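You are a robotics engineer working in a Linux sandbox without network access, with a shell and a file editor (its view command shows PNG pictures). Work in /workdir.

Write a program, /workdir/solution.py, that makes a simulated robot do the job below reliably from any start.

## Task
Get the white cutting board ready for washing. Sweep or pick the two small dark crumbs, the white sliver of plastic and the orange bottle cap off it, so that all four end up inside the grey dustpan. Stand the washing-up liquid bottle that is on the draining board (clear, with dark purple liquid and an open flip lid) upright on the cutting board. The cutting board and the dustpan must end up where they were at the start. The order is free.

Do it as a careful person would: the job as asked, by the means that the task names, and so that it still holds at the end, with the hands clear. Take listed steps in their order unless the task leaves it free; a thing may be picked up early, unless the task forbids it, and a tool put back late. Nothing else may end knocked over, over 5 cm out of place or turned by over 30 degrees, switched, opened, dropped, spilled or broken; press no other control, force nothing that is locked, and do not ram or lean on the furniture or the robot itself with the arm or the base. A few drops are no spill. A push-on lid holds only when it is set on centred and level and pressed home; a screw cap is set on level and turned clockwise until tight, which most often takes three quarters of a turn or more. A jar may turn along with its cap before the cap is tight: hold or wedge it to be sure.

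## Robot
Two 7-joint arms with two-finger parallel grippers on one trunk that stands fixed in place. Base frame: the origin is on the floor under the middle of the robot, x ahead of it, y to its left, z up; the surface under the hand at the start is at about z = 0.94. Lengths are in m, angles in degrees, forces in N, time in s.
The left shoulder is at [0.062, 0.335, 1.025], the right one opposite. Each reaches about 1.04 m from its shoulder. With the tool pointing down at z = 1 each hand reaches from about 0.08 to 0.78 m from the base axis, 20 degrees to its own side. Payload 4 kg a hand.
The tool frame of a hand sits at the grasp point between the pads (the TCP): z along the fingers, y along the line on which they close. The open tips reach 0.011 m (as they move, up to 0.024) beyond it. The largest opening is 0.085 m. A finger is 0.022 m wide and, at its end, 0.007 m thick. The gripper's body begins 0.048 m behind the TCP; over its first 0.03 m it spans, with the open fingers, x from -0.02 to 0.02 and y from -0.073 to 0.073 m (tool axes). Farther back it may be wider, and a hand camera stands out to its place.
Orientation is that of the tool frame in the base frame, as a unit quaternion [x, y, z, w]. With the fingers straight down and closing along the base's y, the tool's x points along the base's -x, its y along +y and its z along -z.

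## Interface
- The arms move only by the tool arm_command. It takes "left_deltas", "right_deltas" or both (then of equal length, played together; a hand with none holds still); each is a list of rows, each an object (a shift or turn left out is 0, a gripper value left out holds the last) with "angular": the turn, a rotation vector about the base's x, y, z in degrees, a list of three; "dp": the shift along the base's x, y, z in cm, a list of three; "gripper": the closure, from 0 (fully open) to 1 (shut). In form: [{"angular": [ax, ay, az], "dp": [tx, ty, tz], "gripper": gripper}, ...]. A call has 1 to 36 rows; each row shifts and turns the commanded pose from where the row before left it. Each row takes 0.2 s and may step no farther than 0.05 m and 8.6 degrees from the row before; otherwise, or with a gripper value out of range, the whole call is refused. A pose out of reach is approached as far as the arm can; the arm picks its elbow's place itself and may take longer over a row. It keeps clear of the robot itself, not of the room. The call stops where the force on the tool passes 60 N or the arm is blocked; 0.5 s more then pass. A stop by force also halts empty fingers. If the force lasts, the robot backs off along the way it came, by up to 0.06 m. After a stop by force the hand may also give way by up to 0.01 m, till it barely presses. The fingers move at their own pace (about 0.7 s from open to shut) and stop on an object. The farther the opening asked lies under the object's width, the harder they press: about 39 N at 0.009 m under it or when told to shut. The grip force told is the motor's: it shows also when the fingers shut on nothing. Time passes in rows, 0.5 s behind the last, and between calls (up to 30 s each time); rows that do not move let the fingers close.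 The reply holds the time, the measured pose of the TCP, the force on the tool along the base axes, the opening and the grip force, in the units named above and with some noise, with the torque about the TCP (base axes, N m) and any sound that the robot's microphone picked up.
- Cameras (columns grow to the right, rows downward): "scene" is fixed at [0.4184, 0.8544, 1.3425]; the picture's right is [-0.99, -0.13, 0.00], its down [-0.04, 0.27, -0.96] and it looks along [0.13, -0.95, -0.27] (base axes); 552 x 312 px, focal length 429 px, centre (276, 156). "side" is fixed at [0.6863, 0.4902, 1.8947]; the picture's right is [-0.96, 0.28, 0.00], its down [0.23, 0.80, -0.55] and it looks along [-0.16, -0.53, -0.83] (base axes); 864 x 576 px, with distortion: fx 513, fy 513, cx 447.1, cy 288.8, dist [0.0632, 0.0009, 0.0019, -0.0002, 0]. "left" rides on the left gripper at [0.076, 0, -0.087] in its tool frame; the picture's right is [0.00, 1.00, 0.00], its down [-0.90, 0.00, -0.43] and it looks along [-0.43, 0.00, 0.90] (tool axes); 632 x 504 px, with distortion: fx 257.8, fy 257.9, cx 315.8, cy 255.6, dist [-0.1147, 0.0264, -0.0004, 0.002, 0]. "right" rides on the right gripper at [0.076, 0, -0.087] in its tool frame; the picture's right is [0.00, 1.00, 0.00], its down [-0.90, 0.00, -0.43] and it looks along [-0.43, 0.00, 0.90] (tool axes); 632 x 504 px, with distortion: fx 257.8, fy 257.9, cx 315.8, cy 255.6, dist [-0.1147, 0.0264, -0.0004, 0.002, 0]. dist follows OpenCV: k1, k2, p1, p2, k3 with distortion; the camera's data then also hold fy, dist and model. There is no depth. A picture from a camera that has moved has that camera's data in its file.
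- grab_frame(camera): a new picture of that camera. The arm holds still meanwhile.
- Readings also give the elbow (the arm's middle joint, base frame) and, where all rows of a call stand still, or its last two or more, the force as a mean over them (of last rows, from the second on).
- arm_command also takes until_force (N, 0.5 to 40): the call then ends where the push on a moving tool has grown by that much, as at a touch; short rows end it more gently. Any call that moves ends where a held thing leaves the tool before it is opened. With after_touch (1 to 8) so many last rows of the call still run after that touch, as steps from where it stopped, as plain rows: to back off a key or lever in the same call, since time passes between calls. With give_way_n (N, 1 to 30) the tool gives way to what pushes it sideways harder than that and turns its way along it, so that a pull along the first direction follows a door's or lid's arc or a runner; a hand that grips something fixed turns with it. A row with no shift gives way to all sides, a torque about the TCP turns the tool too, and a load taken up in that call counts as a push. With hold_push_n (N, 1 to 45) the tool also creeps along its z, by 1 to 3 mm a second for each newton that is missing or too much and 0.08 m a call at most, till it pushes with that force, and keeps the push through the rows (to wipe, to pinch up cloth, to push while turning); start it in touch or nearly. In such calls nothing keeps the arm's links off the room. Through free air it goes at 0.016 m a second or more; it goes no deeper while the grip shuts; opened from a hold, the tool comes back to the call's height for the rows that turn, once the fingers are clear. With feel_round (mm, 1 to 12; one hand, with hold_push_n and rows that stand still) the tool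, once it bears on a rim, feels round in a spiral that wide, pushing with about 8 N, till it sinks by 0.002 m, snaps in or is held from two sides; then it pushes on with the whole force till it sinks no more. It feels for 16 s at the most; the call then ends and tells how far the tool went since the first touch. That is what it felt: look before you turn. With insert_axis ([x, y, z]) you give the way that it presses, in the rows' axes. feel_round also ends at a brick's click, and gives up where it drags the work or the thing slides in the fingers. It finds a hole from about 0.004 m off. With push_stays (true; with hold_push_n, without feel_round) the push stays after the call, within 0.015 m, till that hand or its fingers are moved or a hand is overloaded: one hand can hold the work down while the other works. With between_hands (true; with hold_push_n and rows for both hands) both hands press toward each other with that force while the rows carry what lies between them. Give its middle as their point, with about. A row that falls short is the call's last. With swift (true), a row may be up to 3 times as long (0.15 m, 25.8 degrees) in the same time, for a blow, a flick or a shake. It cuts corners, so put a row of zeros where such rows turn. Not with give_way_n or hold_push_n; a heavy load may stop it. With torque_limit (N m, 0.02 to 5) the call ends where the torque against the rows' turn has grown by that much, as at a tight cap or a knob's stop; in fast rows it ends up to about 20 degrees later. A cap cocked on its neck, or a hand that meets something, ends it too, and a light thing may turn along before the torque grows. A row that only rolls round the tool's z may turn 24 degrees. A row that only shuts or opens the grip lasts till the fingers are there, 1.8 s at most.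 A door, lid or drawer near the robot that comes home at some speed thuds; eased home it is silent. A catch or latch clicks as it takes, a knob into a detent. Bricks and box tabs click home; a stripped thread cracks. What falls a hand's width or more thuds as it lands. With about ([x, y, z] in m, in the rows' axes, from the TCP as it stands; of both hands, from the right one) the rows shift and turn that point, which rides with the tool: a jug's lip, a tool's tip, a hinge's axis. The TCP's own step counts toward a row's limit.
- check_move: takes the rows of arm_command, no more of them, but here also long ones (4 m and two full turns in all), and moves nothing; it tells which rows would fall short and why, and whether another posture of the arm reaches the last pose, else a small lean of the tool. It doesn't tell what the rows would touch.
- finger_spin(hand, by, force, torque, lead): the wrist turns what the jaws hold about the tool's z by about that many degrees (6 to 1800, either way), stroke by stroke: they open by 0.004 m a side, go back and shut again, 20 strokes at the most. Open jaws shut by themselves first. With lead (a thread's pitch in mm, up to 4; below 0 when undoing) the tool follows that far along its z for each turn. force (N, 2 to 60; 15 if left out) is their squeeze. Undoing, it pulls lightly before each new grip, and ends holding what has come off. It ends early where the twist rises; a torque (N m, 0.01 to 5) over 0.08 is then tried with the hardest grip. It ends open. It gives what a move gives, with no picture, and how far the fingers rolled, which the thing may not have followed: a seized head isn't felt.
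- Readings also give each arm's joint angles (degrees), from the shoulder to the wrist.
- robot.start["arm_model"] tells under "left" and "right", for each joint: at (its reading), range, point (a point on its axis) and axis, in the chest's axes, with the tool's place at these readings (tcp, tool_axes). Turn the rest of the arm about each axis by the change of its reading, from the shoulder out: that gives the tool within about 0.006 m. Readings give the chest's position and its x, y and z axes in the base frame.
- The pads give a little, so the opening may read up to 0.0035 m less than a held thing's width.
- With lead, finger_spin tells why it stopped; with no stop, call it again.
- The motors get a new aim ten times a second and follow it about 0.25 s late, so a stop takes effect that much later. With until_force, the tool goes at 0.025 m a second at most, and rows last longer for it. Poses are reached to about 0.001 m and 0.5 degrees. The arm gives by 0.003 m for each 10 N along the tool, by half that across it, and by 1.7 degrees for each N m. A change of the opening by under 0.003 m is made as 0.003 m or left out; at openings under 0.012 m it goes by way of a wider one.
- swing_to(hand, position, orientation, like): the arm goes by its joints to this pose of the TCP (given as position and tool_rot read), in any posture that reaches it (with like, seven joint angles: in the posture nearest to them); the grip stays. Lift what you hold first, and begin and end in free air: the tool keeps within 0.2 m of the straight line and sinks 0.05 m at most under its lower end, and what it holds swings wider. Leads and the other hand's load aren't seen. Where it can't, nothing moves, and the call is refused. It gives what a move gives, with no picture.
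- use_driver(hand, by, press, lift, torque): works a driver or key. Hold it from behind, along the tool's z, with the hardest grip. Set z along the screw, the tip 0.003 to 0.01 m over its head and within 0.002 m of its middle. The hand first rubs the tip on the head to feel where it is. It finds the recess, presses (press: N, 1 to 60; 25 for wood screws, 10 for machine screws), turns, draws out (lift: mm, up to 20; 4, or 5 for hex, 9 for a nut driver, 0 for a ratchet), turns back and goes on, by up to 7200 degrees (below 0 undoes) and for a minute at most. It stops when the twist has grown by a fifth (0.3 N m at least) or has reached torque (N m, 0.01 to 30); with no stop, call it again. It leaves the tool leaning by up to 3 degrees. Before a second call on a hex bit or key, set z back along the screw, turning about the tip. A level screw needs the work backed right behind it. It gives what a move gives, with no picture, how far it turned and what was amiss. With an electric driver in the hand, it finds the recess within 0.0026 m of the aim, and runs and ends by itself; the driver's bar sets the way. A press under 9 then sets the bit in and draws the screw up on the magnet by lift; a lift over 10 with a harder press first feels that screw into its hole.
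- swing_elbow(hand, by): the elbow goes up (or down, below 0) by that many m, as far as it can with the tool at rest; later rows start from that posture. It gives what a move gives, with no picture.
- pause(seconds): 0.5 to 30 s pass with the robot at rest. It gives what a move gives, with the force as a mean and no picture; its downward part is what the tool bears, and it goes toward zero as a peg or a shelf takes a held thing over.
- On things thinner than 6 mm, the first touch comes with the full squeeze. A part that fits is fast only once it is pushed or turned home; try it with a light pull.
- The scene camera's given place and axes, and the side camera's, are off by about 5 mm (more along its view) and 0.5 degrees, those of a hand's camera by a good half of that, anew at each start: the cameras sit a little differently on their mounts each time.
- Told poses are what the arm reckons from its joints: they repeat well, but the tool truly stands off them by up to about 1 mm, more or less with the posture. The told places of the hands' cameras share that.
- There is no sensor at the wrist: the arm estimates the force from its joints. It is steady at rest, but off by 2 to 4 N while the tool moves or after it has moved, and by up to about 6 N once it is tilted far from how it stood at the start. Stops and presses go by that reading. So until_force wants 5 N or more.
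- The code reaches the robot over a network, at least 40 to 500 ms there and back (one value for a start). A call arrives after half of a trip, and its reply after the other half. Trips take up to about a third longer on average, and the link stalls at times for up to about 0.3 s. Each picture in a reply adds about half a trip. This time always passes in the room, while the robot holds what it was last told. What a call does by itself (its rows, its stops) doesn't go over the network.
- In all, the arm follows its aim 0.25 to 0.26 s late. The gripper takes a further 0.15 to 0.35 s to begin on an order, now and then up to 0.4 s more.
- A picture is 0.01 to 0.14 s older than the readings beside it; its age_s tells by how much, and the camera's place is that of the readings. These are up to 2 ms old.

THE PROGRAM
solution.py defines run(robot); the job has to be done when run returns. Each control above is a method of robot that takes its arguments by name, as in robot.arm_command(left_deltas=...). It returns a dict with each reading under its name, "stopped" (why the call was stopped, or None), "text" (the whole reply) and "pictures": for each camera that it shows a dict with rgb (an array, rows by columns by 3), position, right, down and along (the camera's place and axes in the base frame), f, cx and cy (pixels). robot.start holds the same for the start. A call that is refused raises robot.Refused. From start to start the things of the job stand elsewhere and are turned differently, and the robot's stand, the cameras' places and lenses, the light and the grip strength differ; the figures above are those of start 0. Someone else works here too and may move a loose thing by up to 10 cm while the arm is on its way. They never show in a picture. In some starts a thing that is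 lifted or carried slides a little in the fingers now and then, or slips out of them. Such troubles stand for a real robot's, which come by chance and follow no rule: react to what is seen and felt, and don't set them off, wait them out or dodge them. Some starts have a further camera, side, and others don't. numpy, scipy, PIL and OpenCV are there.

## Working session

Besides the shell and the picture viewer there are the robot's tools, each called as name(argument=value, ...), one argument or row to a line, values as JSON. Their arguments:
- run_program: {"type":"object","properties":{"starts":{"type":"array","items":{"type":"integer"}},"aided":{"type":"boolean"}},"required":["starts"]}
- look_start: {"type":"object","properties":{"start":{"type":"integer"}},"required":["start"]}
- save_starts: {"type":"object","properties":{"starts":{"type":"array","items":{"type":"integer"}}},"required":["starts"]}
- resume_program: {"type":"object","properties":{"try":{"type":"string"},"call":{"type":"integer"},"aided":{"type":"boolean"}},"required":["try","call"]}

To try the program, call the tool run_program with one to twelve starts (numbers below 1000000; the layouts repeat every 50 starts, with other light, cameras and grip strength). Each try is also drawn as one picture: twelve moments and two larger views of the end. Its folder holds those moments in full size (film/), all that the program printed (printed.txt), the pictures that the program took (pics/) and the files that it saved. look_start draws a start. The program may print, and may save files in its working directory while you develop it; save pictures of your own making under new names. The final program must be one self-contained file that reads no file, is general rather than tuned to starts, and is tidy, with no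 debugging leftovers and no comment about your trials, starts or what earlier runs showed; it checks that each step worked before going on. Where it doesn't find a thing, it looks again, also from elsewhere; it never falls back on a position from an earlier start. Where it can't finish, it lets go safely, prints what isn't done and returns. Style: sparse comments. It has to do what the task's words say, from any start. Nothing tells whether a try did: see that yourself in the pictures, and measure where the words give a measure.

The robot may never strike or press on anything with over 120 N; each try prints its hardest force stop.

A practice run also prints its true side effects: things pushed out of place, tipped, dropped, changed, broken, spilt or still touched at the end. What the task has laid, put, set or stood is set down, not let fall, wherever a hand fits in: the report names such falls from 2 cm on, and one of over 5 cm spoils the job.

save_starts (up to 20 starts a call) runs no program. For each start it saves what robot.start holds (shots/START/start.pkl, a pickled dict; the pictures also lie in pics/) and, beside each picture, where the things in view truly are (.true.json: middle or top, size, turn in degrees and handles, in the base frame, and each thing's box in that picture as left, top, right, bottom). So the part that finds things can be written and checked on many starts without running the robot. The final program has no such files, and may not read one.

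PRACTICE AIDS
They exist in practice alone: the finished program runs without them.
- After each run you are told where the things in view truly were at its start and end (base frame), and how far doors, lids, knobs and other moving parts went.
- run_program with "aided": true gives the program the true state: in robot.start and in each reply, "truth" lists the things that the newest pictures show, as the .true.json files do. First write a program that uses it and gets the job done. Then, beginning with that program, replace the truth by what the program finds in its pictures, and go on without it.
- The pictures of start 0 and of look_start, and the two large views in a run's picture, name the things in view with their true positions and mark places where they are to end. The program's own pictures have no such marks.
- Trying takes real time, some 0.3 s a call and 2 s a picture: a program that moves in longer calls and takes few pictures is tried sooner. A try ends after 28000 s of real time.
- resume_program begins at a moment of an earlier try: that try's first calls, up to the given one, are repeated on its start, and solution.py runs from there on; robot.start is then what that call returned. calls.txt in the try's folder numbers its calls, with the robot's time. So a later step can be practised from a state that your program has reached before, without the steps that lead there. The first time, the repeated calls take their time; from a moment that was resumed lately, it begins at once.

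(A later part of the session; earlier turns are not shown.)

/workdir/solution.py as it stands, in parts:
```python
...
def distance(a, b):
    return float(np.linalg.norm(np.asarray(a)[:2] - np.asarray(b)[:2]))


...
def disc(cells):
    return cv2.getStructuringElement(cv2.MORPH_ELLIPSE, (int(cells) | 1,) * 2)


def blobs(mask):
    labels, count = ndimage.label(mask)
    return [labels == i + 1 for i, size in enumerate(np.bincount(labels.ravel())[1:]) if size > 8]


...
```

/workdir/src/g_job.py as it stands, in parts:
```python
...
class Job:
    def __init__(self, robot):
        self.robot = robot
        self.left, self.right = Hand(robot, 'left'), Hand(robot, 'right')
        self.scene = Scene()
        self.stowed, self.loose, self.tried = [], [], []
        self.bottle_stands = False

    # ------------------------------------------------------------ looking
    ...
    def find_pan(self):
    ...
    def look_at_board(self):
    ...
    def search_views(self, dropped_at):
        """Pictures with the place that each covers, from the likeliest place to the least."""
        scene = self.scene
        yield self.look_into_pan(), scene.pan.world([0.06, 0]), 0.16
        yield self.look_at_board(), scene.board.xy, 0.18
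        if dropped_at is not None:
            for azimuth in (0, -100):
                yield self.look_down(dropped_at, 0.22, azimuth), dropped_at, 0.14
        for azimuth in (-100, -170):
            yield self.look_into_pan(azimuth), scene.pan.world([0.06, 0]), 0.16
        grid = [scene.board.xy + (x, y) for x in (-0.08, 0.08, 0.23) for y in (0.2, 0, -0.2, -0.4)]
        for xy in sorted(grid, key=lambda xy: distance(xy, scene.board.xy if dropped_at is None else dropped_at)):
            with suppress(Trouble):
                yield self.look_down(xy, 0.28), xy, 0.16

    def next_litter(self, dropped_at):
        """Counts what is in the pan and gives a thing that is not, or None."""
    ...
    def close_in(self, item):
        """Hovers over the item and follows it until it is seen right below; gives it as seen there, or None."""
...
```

```bash
cd /workdir && cat src/f_scene*
```

```text
# ---------------------------------------------------------------- what lies where

def box_distance(place, half, xy):
    """Distance to a rectangle's rim, below 0 inside."""
    beyond = np.abs(place.local(xy)) - half
    return np.linalg.norm(np.maximum(beyond, 0), axis=-1) + np.minimum(beyond.max(-1), 0)


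def grid(half_u, half_v, step=0.005):
    """Points that cover a rectangle up to its rim."""
    us, vs = (np.linspace(-half, half, int(np.ceil(2 * half / step)) + 1) for half in (half_u, half_v))
    return np.array(list(product(us, vs)))


def patch(radius, step=0.005):
    points = grid(radius, radius, step)
    return points[np.linalg.norm(points, axis=1) <= radius + 1e-9]


def beyond_reach(xy):
    """How much too far away a place is for the right hand to point straight down at it."""
    return np.maximum(np.linalg.norm(xy - SHOULDERS['right'][:2], axis=-1) - 0.67, 0)


def route(start, goal, penalty):
    """The cheapest way with at most one corner, as points 5 mm apart."""
    corners = (start + goal) / 2 + patch(distance(start, goal) / 2 + 0.06, 0.02)
    shares = np.linspace(0, 1, 60)[:, None, None]
    costs = sum(np.linalg.norm(corners - end, axis=1) * (1 + penalty(end + shares * (corners - end))).mean(0)
                for end in (start, goal))
    corner = corners[np.argmin(costs)]
    return np.vstack([np.linspace(a, b, int(distance(a, b) / 0.005) + 2)[1:]
                      for a, b in ((start, corner), (corner, goal))])


class Scene:
    def __init__(self):
        self.board = self.pan = self.bottle = self.sponge = None

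    def from_board(self, xy):
        return np.moveaxis(np.asarray(xy) - self.board.xy, -1, 0)

    def on_counter(self, xy, margin=0):
        x, y = self.from_board(xy)
        return max(-0.188 - x, x - 0.35, -0.575 - y, y - 0.33, x - y - 0.83) < margin

    def wall_distance(self, xy):
        x, y = self.from_board(xy)
        return np.minimum(0.39 - x, y + 0.6)

    def has_room(self, points, margin=0):
        """Whether the hand's body can be over these places without meeting a wall or the bottle."""
        clear = self.bottle is None or np.linalg.norm(points - self.bottle.xy, axis=1).min() > 0.055 + margin
        return clear and self.wall_distance(points).min() > margin

    def board_distance(self, xy):
        return box_distance(self.board, BOARD_HALF - 0.015, xy) - 0.015

    def hole_distance(self, xy):
        return box_distance(self.board._replace(xy=self.board.world([HOLE_U, 0])), HOLE_HALF, xy)

    def sponge_distance(self, xy):
        return box_distance(self.sponge, SPONGE_HALF, xy) if self.sponge else np.ones(np.shape(xy)[:-1])

    def pan_distance(self, xy, front=PAN_MOUTH):
        tray = self.pan._replace(xy=self.pan.world([(PAN_BACK + front) / 2, 0]))
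        return box_distance(tray, [(front - PAN_BACK) / 2, PAN_SIDE], xy)

    def in_pan(self, item):
        return self.pan_distance(item.xy, PAN_LIP - (0 if item.kind == 'crumb' else 0.02)) < 0

    def floor(self, xy):
        """The height that a loose thing there rests on."""
        u = self.pan.local(xy)[..., 0]
        tray = np.where(u < PAN_LIP, PAN_Z, COUNTER_Z + np.interp(u, [PAN_LIP, PAN_MOUTH], [LIP_RISE, 0]))
        return np.select([self.board_distance(xy) < 0, self.pan_distance(xy) < 0], [BOARD_Z, tray], COUNTER_Z)

    def relief(self, xy, litter=()):
        """The height that a finger meets there."""
        u, v = np.moveaxis(self.pan.local(xy), -1, 0)
        handle = (u > PAN_HANDLE - 0.005) & (u < PAN_BACK) & (np.abs(v) < 0.016)
        wall = (self.pan_distance(xy) < 0.003) & ((np.abs(v) > PAN_SIDE - 0.006) | (u < PAN_BACK + 0.016))
        wall_z = COUNTER_Z + np.interp(u, [0.015, PAN_MOUTH], [PAN_WALL, 0.003])
        z = np.select([handle, wall, self.sponge_distance(xy) < 0],
                      [COUNTER_Z + 0.064, wall_z, COUNTER_Z + 0.032], self.floor(xy))
        for item in litter:
            covered = box_distance(Place(item.xy, item.yaw or 0, 0), HALF_SIZES[item.kind], xy) < 0.001
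            z = np.maximum(z, covered * (self.floor(item.xy) + HEIGHTS[item.kind]))
        return z

    def slant(self, xy):
        """How the gap under the finger tips grows along x and y, where the hand has to lean or the surface slopes."""
        outward = heading(bearing(xy - SHOULDERS['right'][:2]))
        return 3 * beyond_reach(xy) * outward + on_lip(self.pan, xy) * 0.16 * heading(self.pan.yaw)

    def roomy(self, xy, litter):
        """Whether the open fingers can come down all round that place."""
        return (self.pan_distance(xy) > 0 and self.on_counter(xy, -0.06)
                and self.relief(xy + patch(0.026, 0.004), litter).max() < self.floor(xy) + 0.0005)

    def handy(self, xy, litter):
        return beyond_reach(xy) < 0.005 and self.roomy(xy, litter)

    def litter_penalty(self, xy):
        """Keeps litter low, and away from places where it would be hard to pick up again."""
        u, v = np.moveaxis(self.pan.local(xy), -1, 0)
        handle = (u > PAN_HANDLE - 0.03) & (u < PAN_BACK + 0.02) & (np.abs(v) < 0.045)
        wall = (self.pan_distance(xy) < 0.03) & ((np.abs(v) > PAN_SIDE - 0.03) | (u < PAN_BACK + 0.04))
        return (60 * (self.hole_distance(xy) < 0.025) + 20 * handle + 20 * (self.sponge_distance(xy) < 0.04)
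                + wall * np.interp(u, [0.015, PAN_MOUTH], [6, 1]) + 3 * (np.abs(self.board_distance(xy)) < 0.015)
                + 60 * (self.from_board(xy)[0] < -0.11) + 200 * (self.wall_distance(xy) < 0.1)
                + 400 * beyond_reach(xy))

    def bottle_penalty(self, xy):
        return (200 * np.clip(1 - self.sponge_distance(xy) / 0.07, 0, 1) + 3 * (np.abs(self.board_distance(xy)) < 0.04)
                + 100 * (self.pan_distance(xy) < 0.08) + 100 * (self.from_board(xy)[0] < -0.13))
```

```bash
cd /workdir && cat src/a_head* src/b_view* src/b2_calib* src/e_hand*; cat dev/move.py; cat dev/build.sh
```

```text
"""Clears the cutting board into the dustpan and stands the washing-up liquid bottle on it."""
from collections import namedtuple
from contextlib import suppress
from itertools import product

import cv2
import numpy as np
from scipy import ndimage
from scipy.optimize import minimize
from scipy.spatial.transform import Rotation

COUNTER_Z = 0.94
BOARD_Z = COUNTER_Z + 0.011
PAN_Z = COUNTER_Z + 0.003
BOARD_HALF = np.array([0.15, 0.11])
FULL_OPENING = 0.085
SHOULDERS = {'left': np.array([0.062, 0.335, 1.025]), 'right': np.array([0.062, -0.335, 1.025])}


def heading(degrees):
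    return np.array([np.cos(np.radians(degrees)), np.sin(np.radians(degrees))])


def bearing(vector):
    return np.degrees(np.arctan2(vector[1], vector[0]))


def wrap(degrees, period=360):
    return (degrees + period / 2) % period - period / 2


def distance(a, b):
    return float(np.linalg.norm(np.asarray(a)[:2] - np.asarray(b)[:2]))


def at(xy, z):
    return np.array([xy[0], xy[1], z])


class Place(namedtuple('Place', 'xy yaw score')):
    """Where a thing lies, with its own axes u (along yaw) and v."""

    @property
    def axes(self):
        return np.array([heading(self.yaw), heading(self.yaw + 90)])

    def local(self, xy):
        return (np.asarray(xy)[..., :2] - self.xy) @ self.axes.T

    def world(self, uv):
        return self.xy + np.asarray(uv) @ self.axes


# ---------------------------------------------------------------- pictures

class View:
    """A picture with its camera; for a hand camera, the part behind the gripper is masked."""

    def __init__(self, picture, opening=None):
        self.rgb = np.asarray(picture['rgb'], np.float32)
        self.origin = np.array(picture['position'], float)
        self.axes = np.array([picture['right'], picture['down'], picture['along']], float)
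        self.focal = np.array([picture['f'], picture.get('fy', picture['f'])])
        self.centre = np.array([picture['cx'], picture['cy']])
        self.dist = np.array(picture.get('dist', np.zeros(5)), float)
        self.free = np.ones(self.rgb.shape[:2], np.float32)
        if opening is not None:
            rows, cols = np.indices(self.free.shape)
            x, y = (cols - self.centre[0]) / self.focal[0], (rows - self.centre[1]) / self.focal[1]
            between = (np.abs(x) < opening / 0.27 - 0.012) & (y < 0.55)
            beside = y < 0.1 + 0.6 * (np.abs(x) - opening / 0.2 - 0.14)
            self.free[:] = (y < 0.1) | between | beside

    def project(self, points):
        q = (points - self.origin) @ self.axes.T
        depth = np.maximum(q[..., 2], 1e-3)
        x, y = np.clip(q[..., 0] / depth, -3, 3), np.clip(q[..., 1] / depth, -3, 3)
        k1, k2, p1, p2, k3 = self.dist
        r2 = x * x + y * y
        radial = 1 + r2 * (k1 + r2 * (k2 + r2 * k3))
        col = x * radial + 2 * p1 * x * y + p2 * (r2 + 2 * x * x)
        row = y * radial + p1 * (r2 + 2 * y * y) + 2 * p2 * x * y
        return np.stack([col, row], -1) * self.focal + self.centre

    def rays(self, pixels):
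        scaled = (np.asarray(pixels, float) - self.centre) / self.focal
        flat = cv2.undistortPoints(scaled.reshape(-1, 1, 2), np.eye(3), self.dist).reshape(-1, 2)
        return np.c_[flat, np.ones(len(flat))] @ self.axes

    def sample(self, image, points):
        pixels = self.project(points).astype(np.float32)
        return cv2.remap(image, pixels[..., 0], pixels[..., 1], cv2.INTER_LINEAR)

    def sees(self, point):
        return self.sample(self.free, np.reshape(point, (1, 1, 3)))[0, 0] > 0.99

    def rescale(self, xy, z_from, z_to):
        """Follows the line of sight through a point to another height."""
        ratio = (self.origin[2] - z_to) / (self.origin[2] - z_from)
        return self.origin[:2] + (xy - self.origin[:2]) * ratio


class TopView:
    """A picture laid onto a level plane; rows run along x and columns along y."""

    def __init__(self, view, centre, half, z, step):
        n = int(round(half / step))
        self.step, self.z = step, z
        self.corner = np.asarray(centre[:2]) - n * step
        self.xy = self.corner + np.moveaxis(np.indices((2 * n + 1, 2 * n + 1)), 0, -1) * step
        points = np.dstack([self.xy, np.full(self.xy.shape[:2], z)])
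        pixels_per_step = step * view.focal[0] / np.linalg.norm(view.origin - at(centre, z))
        self.rgb = view.sample(cv2.GaussianBlur(view.rgb, (0, 0), max(0.6, 0.4 * pixels_per_step)), points)
        self.seen = cv2.erode(view.sample(view.free, points), np.ones((5, 5))) > 0.99
        self.log = np.log(self.rgb + 8)
        self.light = self.log.mean(2)


def outline(*strokes, spacing):
    """Edge points (u, v, z, normal, signed) along strokes (from, to, signed); signed ones are darker on their left."""
    points = []
    for start, end, signed in strokes:
        start, end = np.array(start), np.array(end)
        count = max(1, round(distance(start, end) / spacing))
        for share in (np.arange(count) + 0.5) / count:
            points.append([*(start + share * (end - start)), bearing(end - start) - 90, signed])
    return np.array(points)


def match_outline(view, model, centre, reach, yaws, step, faint=0.03, stride=1):
    """Slides an edge model over the picture; gives its best place for each yaw, the best first."""
    n = int(round(reach / step / stride)) * stride
    half = n * step + np.hypot(model[:, 0], model[:, 1]).max() + 2 * step
    heights = np.round(model[:, 2] / (2 * step)) * 2 * step if step > 0.002 else model[:, 2]
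    layers = {}
    for z in np.unique(heights):
        top = TopView(view, centre, half, model[heights == z, 2].mean(), step)
        slope = (cv2.Sobel(top.light, -1, 0, 1) + 1j * cv2.Sobel(top.light, -1, 1, 0)) / 8
        size = np.abs(slope) + 1e-6
        weight = top.seen * size ** 2 / (size ** 2 + faint ** 2)
        fields = [weight * (slope / size) ** 2, weight * slope / size]
        layers[z] = [ndimage.gaussian_filter(f.astype(np.complex64), 0.8) for f in fields]
    middle = top.light.shape[0] // 2
    places = []
    for yaw in yaws:
        cells = np.round(Place(0, yaw, 0).world(model[:, :2]) / step).astype(int) + middle
        total = 0
        for (row, col), z, (normal, signed) in zip(cells, heights, model[:, 3:]):
            window = layers[z][int(signed)][row - n:row + n + 1:stride, col - n:col + n + 1:stride]
            total = total + window * np.complex64(np.exp(-1j * (2 - signed) * np.radians(normal + yaw)))
        best = np.unravel_index(np.argmax(total.real), total.shape)
        xy = np.asarray(centre[:2]) + (np.array(best) * stride - n) * step
        places.append(Place(xy, yaw, float(total.real[best]) / len(model)))
    return sorted(places, key=lambda place: -place.score)


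def distinct(places):
    kept = []
    for place in places:
        if all(distance(place.xy, other.xy) > 0.02 or abs(wrap(place.yaw - other.yaw)) > 20 for other in kept):
            kept.append(place)
    return kept


def find_outline(view, model, centre, reach, yaws):
    rough = distinct(match_outline(view, model, centre, reach, yaws, 0.004))
    fine = [match_outline(view, model, place.xy, 0.009, place.yaw + np.arange(-3, 3.1), 0.0015)[0]
            for place in rough[:3]]
    return max(fine, key=lambda place: place.score)


# ---------------------------------------------------------------- board and dustpan

HOLE_U, HOLE_HALF = 0.123, np.array([0.01, 0.04])
PAN_BACK, PAN_LIP, PAN_MOUTH, PAN_SIDE, PAN_HANDLE, PAN_WALL = -0.043, 0.127, 0.171, 0.121, -0.17, 0.046
LIP_RISE = 0.007


def board_model():
    (u, v), z = BOARD_HALF, BOARD_Z
    sides = [((-u + 0.01, s * v, z), (u - 0.01, s * v, z), 0) for s in (-1, 1)]
    ends = [((s * u, -v + 0.01, z), (s * u, v - 0.01, z), 0) for s in (-1, 1)]
    hole = [((HOLE_U + s * 0.009, -0.024, z), (HOLE_U + s * 0.009, 0.024, z), 0) for s in (-1, 1)]
    return outline(*sides, *ends, *hole, spacing=0.012)


def pan_model():
    low, mid, high, v = PAN_Z - 0.001, PAN_Z + 0.02, COUNTER_Z + PAN_WALL, PAN_SIDE
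    lip = outline(((PAN_MOUTH, -v, low), (PAN_MOUTH, v, low), 1),
                  ((PAN_LIP, v, low), (PAN_LIP, -v, low), 1), spacing=0.01)
    strokes = [((PAN_BACK, -v, high), (PAN_BACK, v, high), 0)]
    for s in (-1, 1):
        strokes += [((PAN_BACK, s * v, high), (0.015, s * v, high), 0),
                    ((0.08, s * v, mid), (0.115, s * v, mid), 0),
                    ((0.02, s * v, low), (PAN_MOUTH, s * v, low), 0),
                    ((-0.15, s * 0.012, high), (-0.05, s * 0.012, high), 0)]
    return np.vstack([lip, outline(*strokes, spacing=0.014)])


BOARD_MODEL, PAN_MODEL = board_model(), pan_model()


def camera_offset(view, position, rotation):
    """How far a hand camera sits off its told place, in tool axes, judged by the dark pads of the open fingers."""
    light = cv2.GaussianBlur(np.log(view.rgb.mean(2) + 20), (0, 0), 1.0)
    corners = np.array([(0.011, -0.015), (0.011, 0.004), (0.008, 0.011), (-0.008, 0.011), (-0.011, 0.004),
                        (-0.011, -0.015)])
    rim = np.vstack([np.linspace(a, b, 7)[1:-1] for a, b in zip(corners, corners[1:])])
    shifts = np.moveaxis(np.mgrid[-18:18.1:0.5, -18:18.1:0.5], 0, -1).reshape(-1, 1, 2)
    found = []
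    for side in (-1, 1):
        pixels = view.project(position + rotation.apply(np.insert(rim, 1, side * FULL_OPENING / 2, axis=1)))
        normals = np.gradient(pixels, axis=0) @ [[0, -1], [1, 0]]
        normals *= (np.sign(np.sum(normals * (pixels - pixels.mean(0)), axis=1))
                    / np.linalg.norm(normals, axis=1))[:, None]
        outside, inside = (cv2.remap(light, (pixels + shifts + s * normals).astype(np.float32), None,
                                     cv2.INTER_LINEAR) for s in (1.5, -1.5))
        contrast = np.tanh(3 * (outside - inside)).mean(1)
        if contrast.max() < 0.45:
            return None
        found.append(shifts[np.argmax(contrast), 0])
    if abs(found[0][1] - found[1][1]) > 4 or abs(found[0][0] - found[1][0]) > 18:
        return None
    depth = (position + rotation.apply([0, 0, 0.006]) - view.origin) @ view.axes[2]
    return rotation.inv().apply(-depth * (np.mean(found, axis=0) / view.focal) @ view.axes[:2])


# ---------------------------------------------------------------- hands

TIP = 0.024  # top-down moves steer this point, where the shut fingers end


class Trouble(Exception):
    pass


def pointing(azimuth, tilt, flipped=False):
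    """The tool tilted from straight down toward the azimuth; flipped, its camera is on the upper side."""
    turns = Rotation.from_euler('ZY', [azimuth, 180 - tilt], degrees=True)
    return turns * Rotation.from_euler('z', 180 * flipped, degrees=True)


def low_corner(rotation, opening):
    """How far the lowest corner of the finger tips lies under their middle."""
    return np.abs(rotation.as_matrix()[2, :2]) @ (0.008, opening / 2 + 0.007)


class Hand:
    def __init__(self, robot, name):
        self.robot, self.name = robot, name
        self.side = 1 if name == 'left' else -1
        self.shoulder = SHOULDERS[name]
        self.readings = robot.start
        self.offsets = []

    @property
    def position(self):
        return np.array(self.readings[self.name + '_position'])

    @property
    def rotation(self):
        return Rotation.from_quat(self.readings[self.name + '_tool_rot'])

    @property
    def opening(self):
        return self.readings[self.name + '_width']

    @property
    def squeeze(self):
        return self.readings[self.name + '_grip_force']

    @property
    def tip(self):
        return self.position + self.rotation.apply([0, 0, TIP])

    def look(self):
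        view = View(self.robot.grab_frame(camera=self.name)['pictures'][self.name], self.opening)
        if self.opening > FULL_OPENING - 0.001:
            offset = camera_offset(view, self.position, self.rotation)
            self.offsets += [] if offset is None else [offset]
        if self.offsets:
            view.origin += self.rotation.apply(np.median(self.offsets, axis=0))
        return view

    def command(self, rows, **options):
        for first in range(0, len(rows), 36):
            self.readings = self.robot.arm_command(**{self.name + '_deltas': rows[first:first + 36]}, **options)
            if self.readings['stopped']:
                return self.readings['stopped']
        return None

    def rows(self, poses, step):
        rows, position, rotation = [], self.position, self.rotation
        for next_position, next_rotation in poses:
            shift, turn = next_position - position, (next_rotation * rotation.inv()).as_rotvec(degrees=True)
            count = int(max(1, np.ceil(np.linalg.norm(shift) / step), np.ceil(np.linalg.norm(turn) / 8.3)))
            rows += [{'dp': (100 * shift / count).tolist(), 'angular': (turn / count).tolist()} for _ in range(count)]
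            position, rotation = next_position, next_rotation
        return rows

    def go(self, *poses, step=0.04, opening=None):
        """Moves through free air; False where a held thing was lost on the way."""
        rows = self.rows(poses, step)
        if opening is not None:
            rows[-1]['gripper'] = 1 - opening / FULL_OPENING
        stop = self.command(rows)
        if stop and 'held thing' in stop:
            return False
        if stop or np.linalg.norm(self.position - poses[-1][0]) > 0.015:
            raise Trouble(f'the {self.name} hand could not get where it should ({stop or "out of reach"})')
        return True

    def shift(self, by, step=0.02):
        return self.go((self.position + by, self.rotation), step=step)

    def touch_down(self, most):
        """Sinks until it meets something; tells whether it did."""
        rows = self.rows([(self.position - [0, 0, most], self.rotation)], 0.002)
        return self.command(rows, until_force=6) is not None

    def set_opening(self, opening):
        self.command([{'gripper': float(np.clip(1 - opening / FULL_OPENING, 0, 1))}])

    def swing(self, position, rotation, like):
        self.readings = self.robot.swing_to(hand=self.name, position=list(position),
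                                            orientation=rotation.as_quat().tolist(), like=like)
        if self.readings['stopped']:
            raise Trouble(f'the {self.name} arm was stopped ({self.readings["stopped"]})')

    def reaches(self, position, rotation):
        along = rotation.apply([0, 0, 1])
        wrist = position - 0.31 * along - self.shoulder
        span = np.linalg.norm(wrist)
        if span > 0.715:
            return False
        rise = np.arcsin(wrist[2] / span) - np.arccos(np.clip((span ** 2 - 0.0778) / (0.628 * span), -1, 1))
        return np.degrees(rise + np.arctan2(-along[2], np.hypot(*along[:2]))) < 110

    def downward(self, point, azimuth, aim=(0, 0, TIP)):
        """The pose that puts the tool's point `aim` there, leaning outward no more than the reach demands."""
        outward = heading(bearing(point - self.shoulder))
        for lean in np.radians(np.arange(0, 50, 0.5)):
            rotation = Rotation.from_rotvec(lean * np.array([outward[1], -outward[0], 0])) * pointing(azimuth, 0)
            position = point - rotation.apply(aim)
            if self.reaches(position, rotation):
                return position, rotation
        raise Trouble('a place is out of reach')

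    def azimuths(self, xy):
        """The turns about the vertical that the right wrist has there."""
        radial = bearing(xy[:2] - self.shoulder[:2])
        return radial - 200, radial - 10

    @property
    def azimuth(self):
        x, y, z, w = (self.rotation * pointing(0, 0).inv()).as_quat()
        middle = np.mean(self.azimuths(self.tip))
        return middle + wrap(2 * np.degrees(np.arctan2(z, w)) - middle)

    def travel(self, tips, azimuth, step=0.04, opening=None):
        """Takes the finger tips along a line of points, turning to the azimuth on the way."""
        tips = np.array([self.tip, *tips])
        lengths = np.r_[0, np.cumsum(np.linalg.norm(np.diff(tips, axis=0), axis=1) + 1e-6)]
        count = int(np.ceil(max(lengths[-1] / (0.9 * step), abs(azimuth - self.azimuth) / 7.5)))
        poses = []
        for share in np.linspace(0, 1, count + 1)[1:]:
            tip = np.array([np.interp(share * lengths[-1], lengths, tips[:, i]) for i in range(3)])
            turn = min(self.azimuth + share * (azimuth - self.azimuth), self.azimuths(tip)[1] + 3)
            poses.append(self.downward(tip, turn))
        return self.go(*poses, step=step, opening=opening)



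# ======== dev: shift what the program believes, as if someone had moved the thing ========
_rng=None; _did=set()
def _off(job):
    global _rng
    _rng=_rng or np.random.default_rng(int(job.robot.start['pictures']['left']['rgb'].sum())%10000)
    return heading(_rng.uniform(0,360))*_rng.uniform(0.04,0.1)
_ci=Job.close_in
def _close_in(self,item):
    o=_off(self)
    if item.kind not in _did:
        _did.add(item.kind); log('!! SHIFT',item.kind,o); self.loose=[i for i in self.loose if not same(i,item)]; item=item._replace(xy=item.xy+o)
    return _ci(self,item)
Job.close_in=_close_in
_st=Job.stow
def _stow(self,item,h):
    o=_off(self)
    if 'pan' not in _did and _rng.random()<0.4:
        _did.add('pan'); log('!! SHIFT pan',item.kind,o); self.scene.pan=self.scene.pan._replace(xy=self.scene.pan.xy+o)
    return _st(self,item,h)
Job.stow=_stow
_tl=Job.turn_level
def _turn(self,hand):
    o=_off(self); log('!! SHIFT bottle',o); self.scene.bottle=self.scene.bottle._replace(xy=self.scene.bottle.xy+o); return _tl(self,hand)
Job.turn_level=_turn
_gb=Job.grip_bottle
def _grip(self,hand):
    if 'b2' not in _did:
        _did.add('b2'); o=_off(self); a=heading(bearing(hand.rotation.apply([0,0,1])))
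        if o@a>0.03: o=o-a*(o@a-0.03)
        hand.go(self.side_pose(hand,self.scene.bottle.xy+o,0.13,hand.position[2])); log('!! SHIFT bottle2',o)
        self.scene.bottle=self.scene.bottle._replace(xy=self.scene.bottle.xy+o)
    return _gb(self,hand)
Job.grip_bottle=_grip
#!/bin/sh
cd /workdir
cat src/a_head.py src/b_view.py src/b2_calib.py src/c_items.py src/d_bottle.py src/e_hand.py src/f_scene.py src/g_job.py > dev/final.py
if [ "$1" = final ]; then cp dev/final.py solution.py; else cat dev/final.py dev/rec.py $1 > solution.py; fi
python -c "import ast;ast.parse(open('solution.py').read())"
```

```bash
cd /workdir && cat src/c_items* src/d_bottle*; ls runs | tail; ls runs/023* | head -30
```

```text
# ---------------------------------------------------------------- litter

Item = namedtuple('Item', 'kind xy yaw width score')  # yaw and width: the line to close the fingers on
HEIGHTS = {'cap': 0.024, 'sliver': 0.009, 'crumb': 0.006}
HALF_SIZES = {'cap': (0.02, 0.02), 'sliver': (0.011, 0.031), 'crumb': (0.008, 0.007)}


def disc(cells):
    return cv2.getStructuringElement(cv2.MORPH_ELLIPSE, (int(cells) | 1,) * 2)


def blobs(mask):
    labels, count = ndimage.label(mask)
    return [labels == i + 1 for i, size in enumerate(np.bincount(labels.ravel())[1:]) if size > 8]


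def spread(points):
    """Middle, long axis, length and breadth of a patch of points."""
    sizes, axes = np.linalg.eigh(np.cov(points.T))
    return points.mean(0), bearing(axes[:, 1]), 4 * np.sqrt(sizes[1]), 4 * np.sqrt(max(sizes[0], 0))


def orange(top):
    red, green, blue = np.moveaxis(top.log, 2, 0)
    cast = np.median((red - green)[top.seen]) if top.seen.any() else 0
    mask = top.seen & (red - green - cast > 0.3) & (red - blue - cast > 0.5) & (top.rgb[..., 0] > 50)
    mask = ndimage.binary_fill_holes(cv2.morphologyEx(mask.astype(np.uint8), cv2.MORPH_CLOSE, disc(0.004 / top.step)))
    return cv2.morphologyEx(mask.astype(np.uint8), cv2.MORPH_OPEN, disc(0.012 / top.step)) > 0


def find_caps(view, centre, half, floor):
    top = TopView(view, centre, half + 0.04, floor + 0.019, 0.0015)
    found = []
    for blob in blobs(orange(top)):
        xy, yaw, length, breadth = spread(top.xy[blob])
        if 0.02 < breadth < 0.06 and 0.032 < length < 0.085:
            whole = top.seen[ndimage.binary_dilation(blob, iterations=2)].mean()
            found.append(Item('cap', xy, None, 0.042, float(whole)))
    return found


def spots(top, size, sign, least, shown):
    """Patches narrower than the size that are lighter or (sign -1) darker than all round them, with that contrast."""
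    light = sign * top.light
    rise = (light - cv2.morphologyEx(light, cv2.MORPH_OPEN, disc(size / top.step))) * shown
    peaks = cv2.morphologyEx(1 - np.exp(-rise), cv2.MORPH_OPEN, disc(0.004 / top.step))
    while peaks.max() > least:
        peak = np.unravel_index(np.argmax(peaks), peaks.shape)
        labels, _ = ndimage.label(peaks > (0.62 if sign < 0 else 0.45) * peaks[peak])
        blob = labels == labels[peak]
        near, far = (cv2.dilate(blob.astype(np.uint8), disc(reach / top.step)) > 0 for reach in (0.004, 0.008))
        peaks[far] = 0
        if blob.sum() >= 10 and top.seen[far].all():
            drop = np.percentile(light[far & ~near], 80) - np.median(light[blob])
            yield spread(top.xy[blob]), 1 - float(np.exp(drop))


def find_flat_slivers(view, centre, half, floor):
    """White on white, the sliver is a wedge that is lighter than its own shade on every side."""
    z = floor + HEIGHTS['sliver'] - 0.001
    corners = [(-0.03, 0.0115), (0, 0.0065), (0.029, 0.0035), (0.029, -0.0035), (0, -0.0065), (-0.03, -0.0115)]
    model = outline(*[((*a, z), (*b, z), 1) for a, b in zip(corners, np.roll(corners, -1, 0))], spacing=0.004)
    inward = heading(model[:, 3]).T
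    found = []
    for place in distinct(match_outline(view, model, centre, half, np.arange(0, 360, 6), 0.0015, faint=0.015))[:6]:
        place = match_outline(view, model, place.xy, 0.004, place.yaw + np.arange(-6, 7, 2), 0.001, faint=0.01)[0]
        rings = np.array([np.c_[place.world(model[:, :2] + depth * inward), model[:, 2]]
                          for depth in (0.002, -0.002, -0.012)])
        inside, outside, around = np.log(view.sample(view.rgb, rings) + 8)
        seen = view.sample(view.free, rings)[1] > 0.99
        if place.score > 0.6 and seen.mean() > 0.85 and np.median((inside - around) @ [0, 1, -1]) > -0.015:
            rise = min((inside - outside)[seen & (model[:, 3] == side)].mean() for side in set(model[seen, 3]))
            if rise > 0.085:
                found.append(Item('sliver', place.xy, place.yaw + 90, 0.02, float(rise)))
    return found


def find_slivers(view, centre, half, floor):
    found = find_flat_slivers(view, centre, half, floor)
    if not found:
        top = TopView(view, centre, half + 0.05, floor + HEIGHTS['sliver'], 0.001)
        for (xy, yaw, length, breadth), contrast in spots(top, 0.034, 1, 0.12, top.seen):
            if 0.045 < length < 0.085 and 0.008 < breadth < 0.026 and contrast > 0.19:
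                found.append(Item('sliver', xy, yaw + 90, min(breadth + 0.002, 0.02), contrast))
    return found


def find_crumbs(view, centre, half, floor):
    top = TopView(view, centre, half + 0.02, floor + HEIGHTS['crumb'] / 2, 0.0007 if half < 0.1 else 0.001)
    clear = top.seen & ~ndimage.binary_dilation(orange(top), iterations=2)
    return [Item('crumb', xy, yaw, length + 0.0017, contrast)
            for (xy, yaw, length, breadth), contrast in spots(top, 0.026, -1, 0.22, clear)
            if 0.007 < length < 0.026 and breadth > max(0.005, 0.4 * length)]


def on_lip(pan, xy):
    u, v = pan.local(xy)
    return PAN_LIP - 0.018 < u < PAN_MOUTH + 0.008 and abs(v) < PAN_SIDE - 0.01


def find_crumbs_on_lip(view, pan):
    """The dustpan's lip is as dark as a crumb, but even along its length."""
    uv = np.moveaxis(np.mgrid[PAN_LIP - 0.035:PAN_MOUTH + 0.02:0.001, -PAN_SIDE:PAN_SIDE:0.001], 0, -1)
    points = np.dstack([pan.world(uv), np.full(uv.shape[:2], PAN_Z + 0.002)])
    log = cv2.GaussianBlur(np.log(view.sample(cv2.GaussianBlur(view.rgb, (0, 0), 0.8), points) + 8), (0, 0), 1)
    lighter = log - ndimage.median_filter(log, size=(1, 51, 1))
    uneven = np.maximum(-lighter, 0.45 * lighter).max(2)
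    seen = cv2.erode(view.sample(view.free, points), np.ones((9, 9))) > 0.99
    marks = cv2.morphologyEx((seen & (uneven > 0.09)).astype(np.uint8), cv2.MORPH_OPEN, disc(3))
    found = []
    for blob in blobs(cv2.morphologyEx(marks, cv2.MORPH_CLOSE, disc(7))):
        middle, _, length, breadth = spread(uv[blob])
        if on_lip(pan, pan.world(middle)) and 0.008 < length < 0.036 and breadth > 0.006:
            score = 0.2 + float(np.percentile(uneven[blob], 80))
            found.append(Item('crumb', pan.world(middle), pan.yaw + 90, 0.017, score))
    return found


FINDERS = {'cap': find_caps, 'sliver': find_slivers, 'crumb': find_crumbs}


# ---------------------------------------------------------------- bottle

BOTTLE_HALF = np.array([0.0325, 0.021])
LIQUID, LABEL = (0.004, 0.098), (0.028, 0.114)


def purple(view):
    """How much each pixel looks like the liquid, from 0 to 1; reflections wash its colour out."""
    log = np.log(cv2.GaussianBlur(view.rgb, (0, 0), 1.0) + 8)
    red, green, blue = np.moveaxis(log - np.median(log[view.free > 0], axis=0), 2, 0)
    hue = np.clip((blue - green) / 0.14, 0, 1) * (red - green > -0.04)
    return hue * np.clip((-green - 0.15) / 0.35, 0, 1) * view.free, (blue - green > 0.17) & (red - green > 0.02)


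def liquid_shape(view, place, foot, corner, shape):
    """What is seen of the liquid in a bottle that stands there, drawn into a window of the picture."""
    def ring(angles):
        return np.c_[np.cos(np.radians(angles)), np.sin(np.radians(angles))]

    def draw(unit, heights, value):
        xy = place.world(unit * BOTTLE_HALF)
        pixels = view.project(np.vstack([np.c_[xy, np.full(len(xy), foot + z)] for z in heights])) - corner
        pixels = np.round(np.clip(pixels, -1000, 2000) * 16).astype(np.int32).reshape(2, -1, 2)
        contour = cv2.convexHull(np.vstack(pixels)) if value else np.vstack([pixels[0], pixels[1][::-1]])
        cv2.fillPoly(canvas, [contour], value, cv2.LINE_AA, 4)

    canvas = np.zeros(shape, np.uint8)
    draw(ring(np.arange(0, 360, 20)), LIQUID, 255)
    label = ring(np.linspace(220, 322, 12))
    facing = np.sum((place.local(view.origin) - label * BOTTLE_HALF) * label / BOTTLE_HALF, axis=1) > 0
    if facing.sum() > 1:
        draw(label[facing], LABEL, 0)
    return canvas / 255


def find_bottle(view, foot, allowed):
    """Fits the bottle to each purple patch; the score is the overlap of the two."""
    liquid, vivid = purple(view)
    seeds = ndimage.binary_opening(vivid & (liquid > 0.8))
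    best = None
    patches = blobs(cv2.dilate(seeds.astype(np.uint8), disc(15)))
    for patch in sorted(patches, key=lambda patch: -(patch & seeds).sum())[:4]:
        rows, cols = np.nonzero(patch & seeds)
        ray = view.rays([[cols.mean(), rows.mean()]])[0]
        guess = view.origin + ray * (foot + np.mean(LIQUID) - view.origin[2]) / min(ray[2], -0.05)
        if len(rows) < 12 or not allowed(guess[:2]):
            continue
        margin = int(0.11 * view.focal[0] / np.linalg.norm(guess - view.origin))
        top, left = max(int(rows.mean()) - margin, 0), max(int(cols.mean()) - margin, 0)
        window = np.s_[top:int(rows.mean()) + margin, left:int(cols.mean()) + margin]
        gain = (liquid[window] - 0.3) * view.free[window]

        def drawn(x):
            return liquid_shape(view, Place(x[:2] / 1000, x[2], 0), foot, (left, top), gain.shape)

        starts = [np.array([*guess[:2] * 1000, yaw]) for yaw in range(0, 360, 45)]
        fit = min((minimize(lambda x: -np.sum(drawn(x) * gain), x, method='Nelder-Mead', options={
            'initial_simplex': np.vstack([x, x + np.diag([15, 15, 25])]), 'xatol': 0.7, 'fatol': 1}) for x in starts),
            key=lambda fit: fit.fun)
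        shape = drawn(fit.x)
        band = cv2.dilate(shape, disc(0.2 * margin)) - shape
        score = np.sum(shape * liquid[window]) / (np.sum(shape) + np.sum(band * liquid[window]) + 1)
        if best is None or score > best.score:
            best = Place(fit.x[:2] / 1000, fit.x[2] % 360, float(score))
    return best


def liquid_dip(view, bottle_xy):
    """Slope of the line of sight down to the far edge of the liquid's surface in a held bottle."""
    liquid, _ = purple(view)
    col = int(view.project(at(bottle_xy, view.origin[2] - 0.1))[0])
    band = ndimage.grey_opening(liquid[:, col - 25:col + 26], size=(9, 9))
    rows = np.nonzero((band > 0.3).mean(1) > 0.4)[0]
    if len(rows) < 5:
        return None
    ray = view.rays([[col, rows[0]]])[0]
    return -ray[2] / np.hypot(ray[0], ray[1])


SPONGE_HALF = np.array([0.047, 0.032])


def find_sponge(view, centre):
    top = TopView(view, centre, 0.4, COUNTER_Z + 0.032, 0.003)
    red, green, blue = np.moveaxis(top.log - np.median(top.log[top.seen], axis=0), 2, 0)
    for blob in blobs(ndimage.binary_opening(top.seen & (green - red > 0.25) & (green - blue > 0.05))):
        xy, yaw, length, breadth = spread(top.xy[blob])
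        if 0.06 < length < 0.14 and 0.04 < breadth < 0.1:
            return Place(xy, yaw, 1)
    return None


022_start57
022_start79
023_start212
023_start213
023_start214
023_start215
023_start216
023_start217
023_start218
023_start219
runs/023_start212:
calls.txt
data.pkl
film
film.png
log.txt
pics
printed.txt
solution.py

runs/023_start213:
calls.txt
data.pkl
film
film.png
log.txt
pics
printed.txt
solution.py

runs/023_start214:
calls.txt
data.pkl
film
film.png
log.txt
pics
printed.txt
solution.py
```

```bash
cd /workdir && cp -r src dev/src_v3 && python - <<'E'
import re
p='src/g_job.py'; s=open(p).read()
s=s.replace("""        self.stowed, self.loose, self.tried = [], [], []
        self.bottle_stands = False
""","""        self.stowed, self.loose, self.tried = [], [], []
        self.homes, self.bottle_stands = {}, False
""")
s=s.replace("""            with suppress(Trouble):
                if seen := self.close_in(item):""","""            with suppress(Trouble, self.robot.Refused):
                if seen := self.close_in(item):""")
s=s.replace("""        self.look_at_board()
        self.find_pan()

    def report(self):
""","""        self.look_at_board()
        self.find_pan()
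        self.homes = self.places()

    def places(self):
        return {'cutting board': self.scene.board, 'dustpan': self.scene.pan}

    def report(self):
        for name, home in self.homes.items():
            if distance(self.places()[name].xy, home.xy) > 0.025:
                print(f'Not done: the {name} is not where it was.')
""")
open(p,'w').write(s)
p='src/d_bottle.py'; s=open(p).read()
s=s.replace("""    patches = blobs(cv2.dilate(seeds.astype(np.uint8), disc(15)))
    for patch in sorted(patches, key=lambda patch: -(patch & seeds).sum())[:4]:
        rows, cols = np.nonzero(patch & seeds)
""","""    clusters = [blob & seeds for blob in blobs(cv2.dilate(seeds.astype(np.uint8), disc(15)))]
    for cluster in sorted(clusters, key=lambda cluster: -cluster.sum())[:4]:
        rows, cols = np.nonzero(cluster)
""")
open(p,'w').write(s)
E
dev/build.sh final && python -m pyflakes solution.py; awk 'length>120' solution.py; wc -l solution.py; cat dev/check.py; python - <<'E'
import ast,re
s=open('/workdir/solution.py').read()
t=ast.parse(s)
names=set()
for n in ast.walk(t):
    if isinstance(n,(ast.FunctionDef,ast.ClassDef)): names.add(n.name)
for n in t.body:
    if isinstance(n,ast.Assign):
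        for x in ast.walk(n.targets[0]):
            if isinstance(x,ast.Name): names.add(x.id)
for n in sorted(names):
    if len(re.findall(r'\b'+n+r'\b',s))<2: print('unused',n)
E
```

```text
1200 solution.py
import sys,re; sys.path.insert(0,'dev')
from data import *
def loc(t,p):
    a=np.radians(t['yaw']); d=np.array(p['centre'][:2])-t['centre'][:2]; return np.round(1000*np.array([d[0]*np.cos(a)+d[1]*np.sin(a),-d[0]*np.sin(a)+d[1]*np.cos(a)])).astype(int).tolist()
for r in sorted(glob.glob('runs/%s_*'%sys.argv[1])):
    first={}; ev=[]
    for d in frames(r):
        for n,t in d['T'].items(): first.setdefault(n,t)
    T=d['T']; L=open(r+'/log.txt').read()
    g=[]; lines=L.splitlines()
    for i,l in enumerate(lines):
        if '-> pick ' in l:
            m=re.search(r' g(\d+)',lines[i-1]); g.append(m.group(1) if m and 'None' not in l else 'x')
    sh=lambda n:'%d/%d'%(1000*np.linalg.norm(np.subtract(T[n]['centre'],first[n]['centre'])),T[n]['yaw']-first[n]['yaw'])
    ok=all(-40<loc(T['pan'],T[n])[0]<115 and abs(loc(T['pan'],T[n])[1])<120 for n in('cap','sliver','big','small')) and max(map(abs,loc(T['board'],T['bottle'])))<70 and T['bottle']['tilt']<3
    print(r[9:],'OK ' if ok else 'BAD '+str({n:loc(T['pan'],T[n]) for n in('cap','sliver','big','small')}),'board',sh('board'),'pan',sh('pan'),'g',','.join(g),'lost',L.count('held thing'),'notseen',L.count('close_in None'),'search',L.count('search_views.look_down'),'carry',re.findall(r'carry_bottle (\S+)',''.join(l+' ' for l in lines if '-> carry' in l)),*re.findall(r'(!! .*|REFUSED.*)',L),*[l for l in open(r+'/printed.txt').read().splitlines() if not l.startswith('t ')])
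python3.13: No module named pyflakes
```

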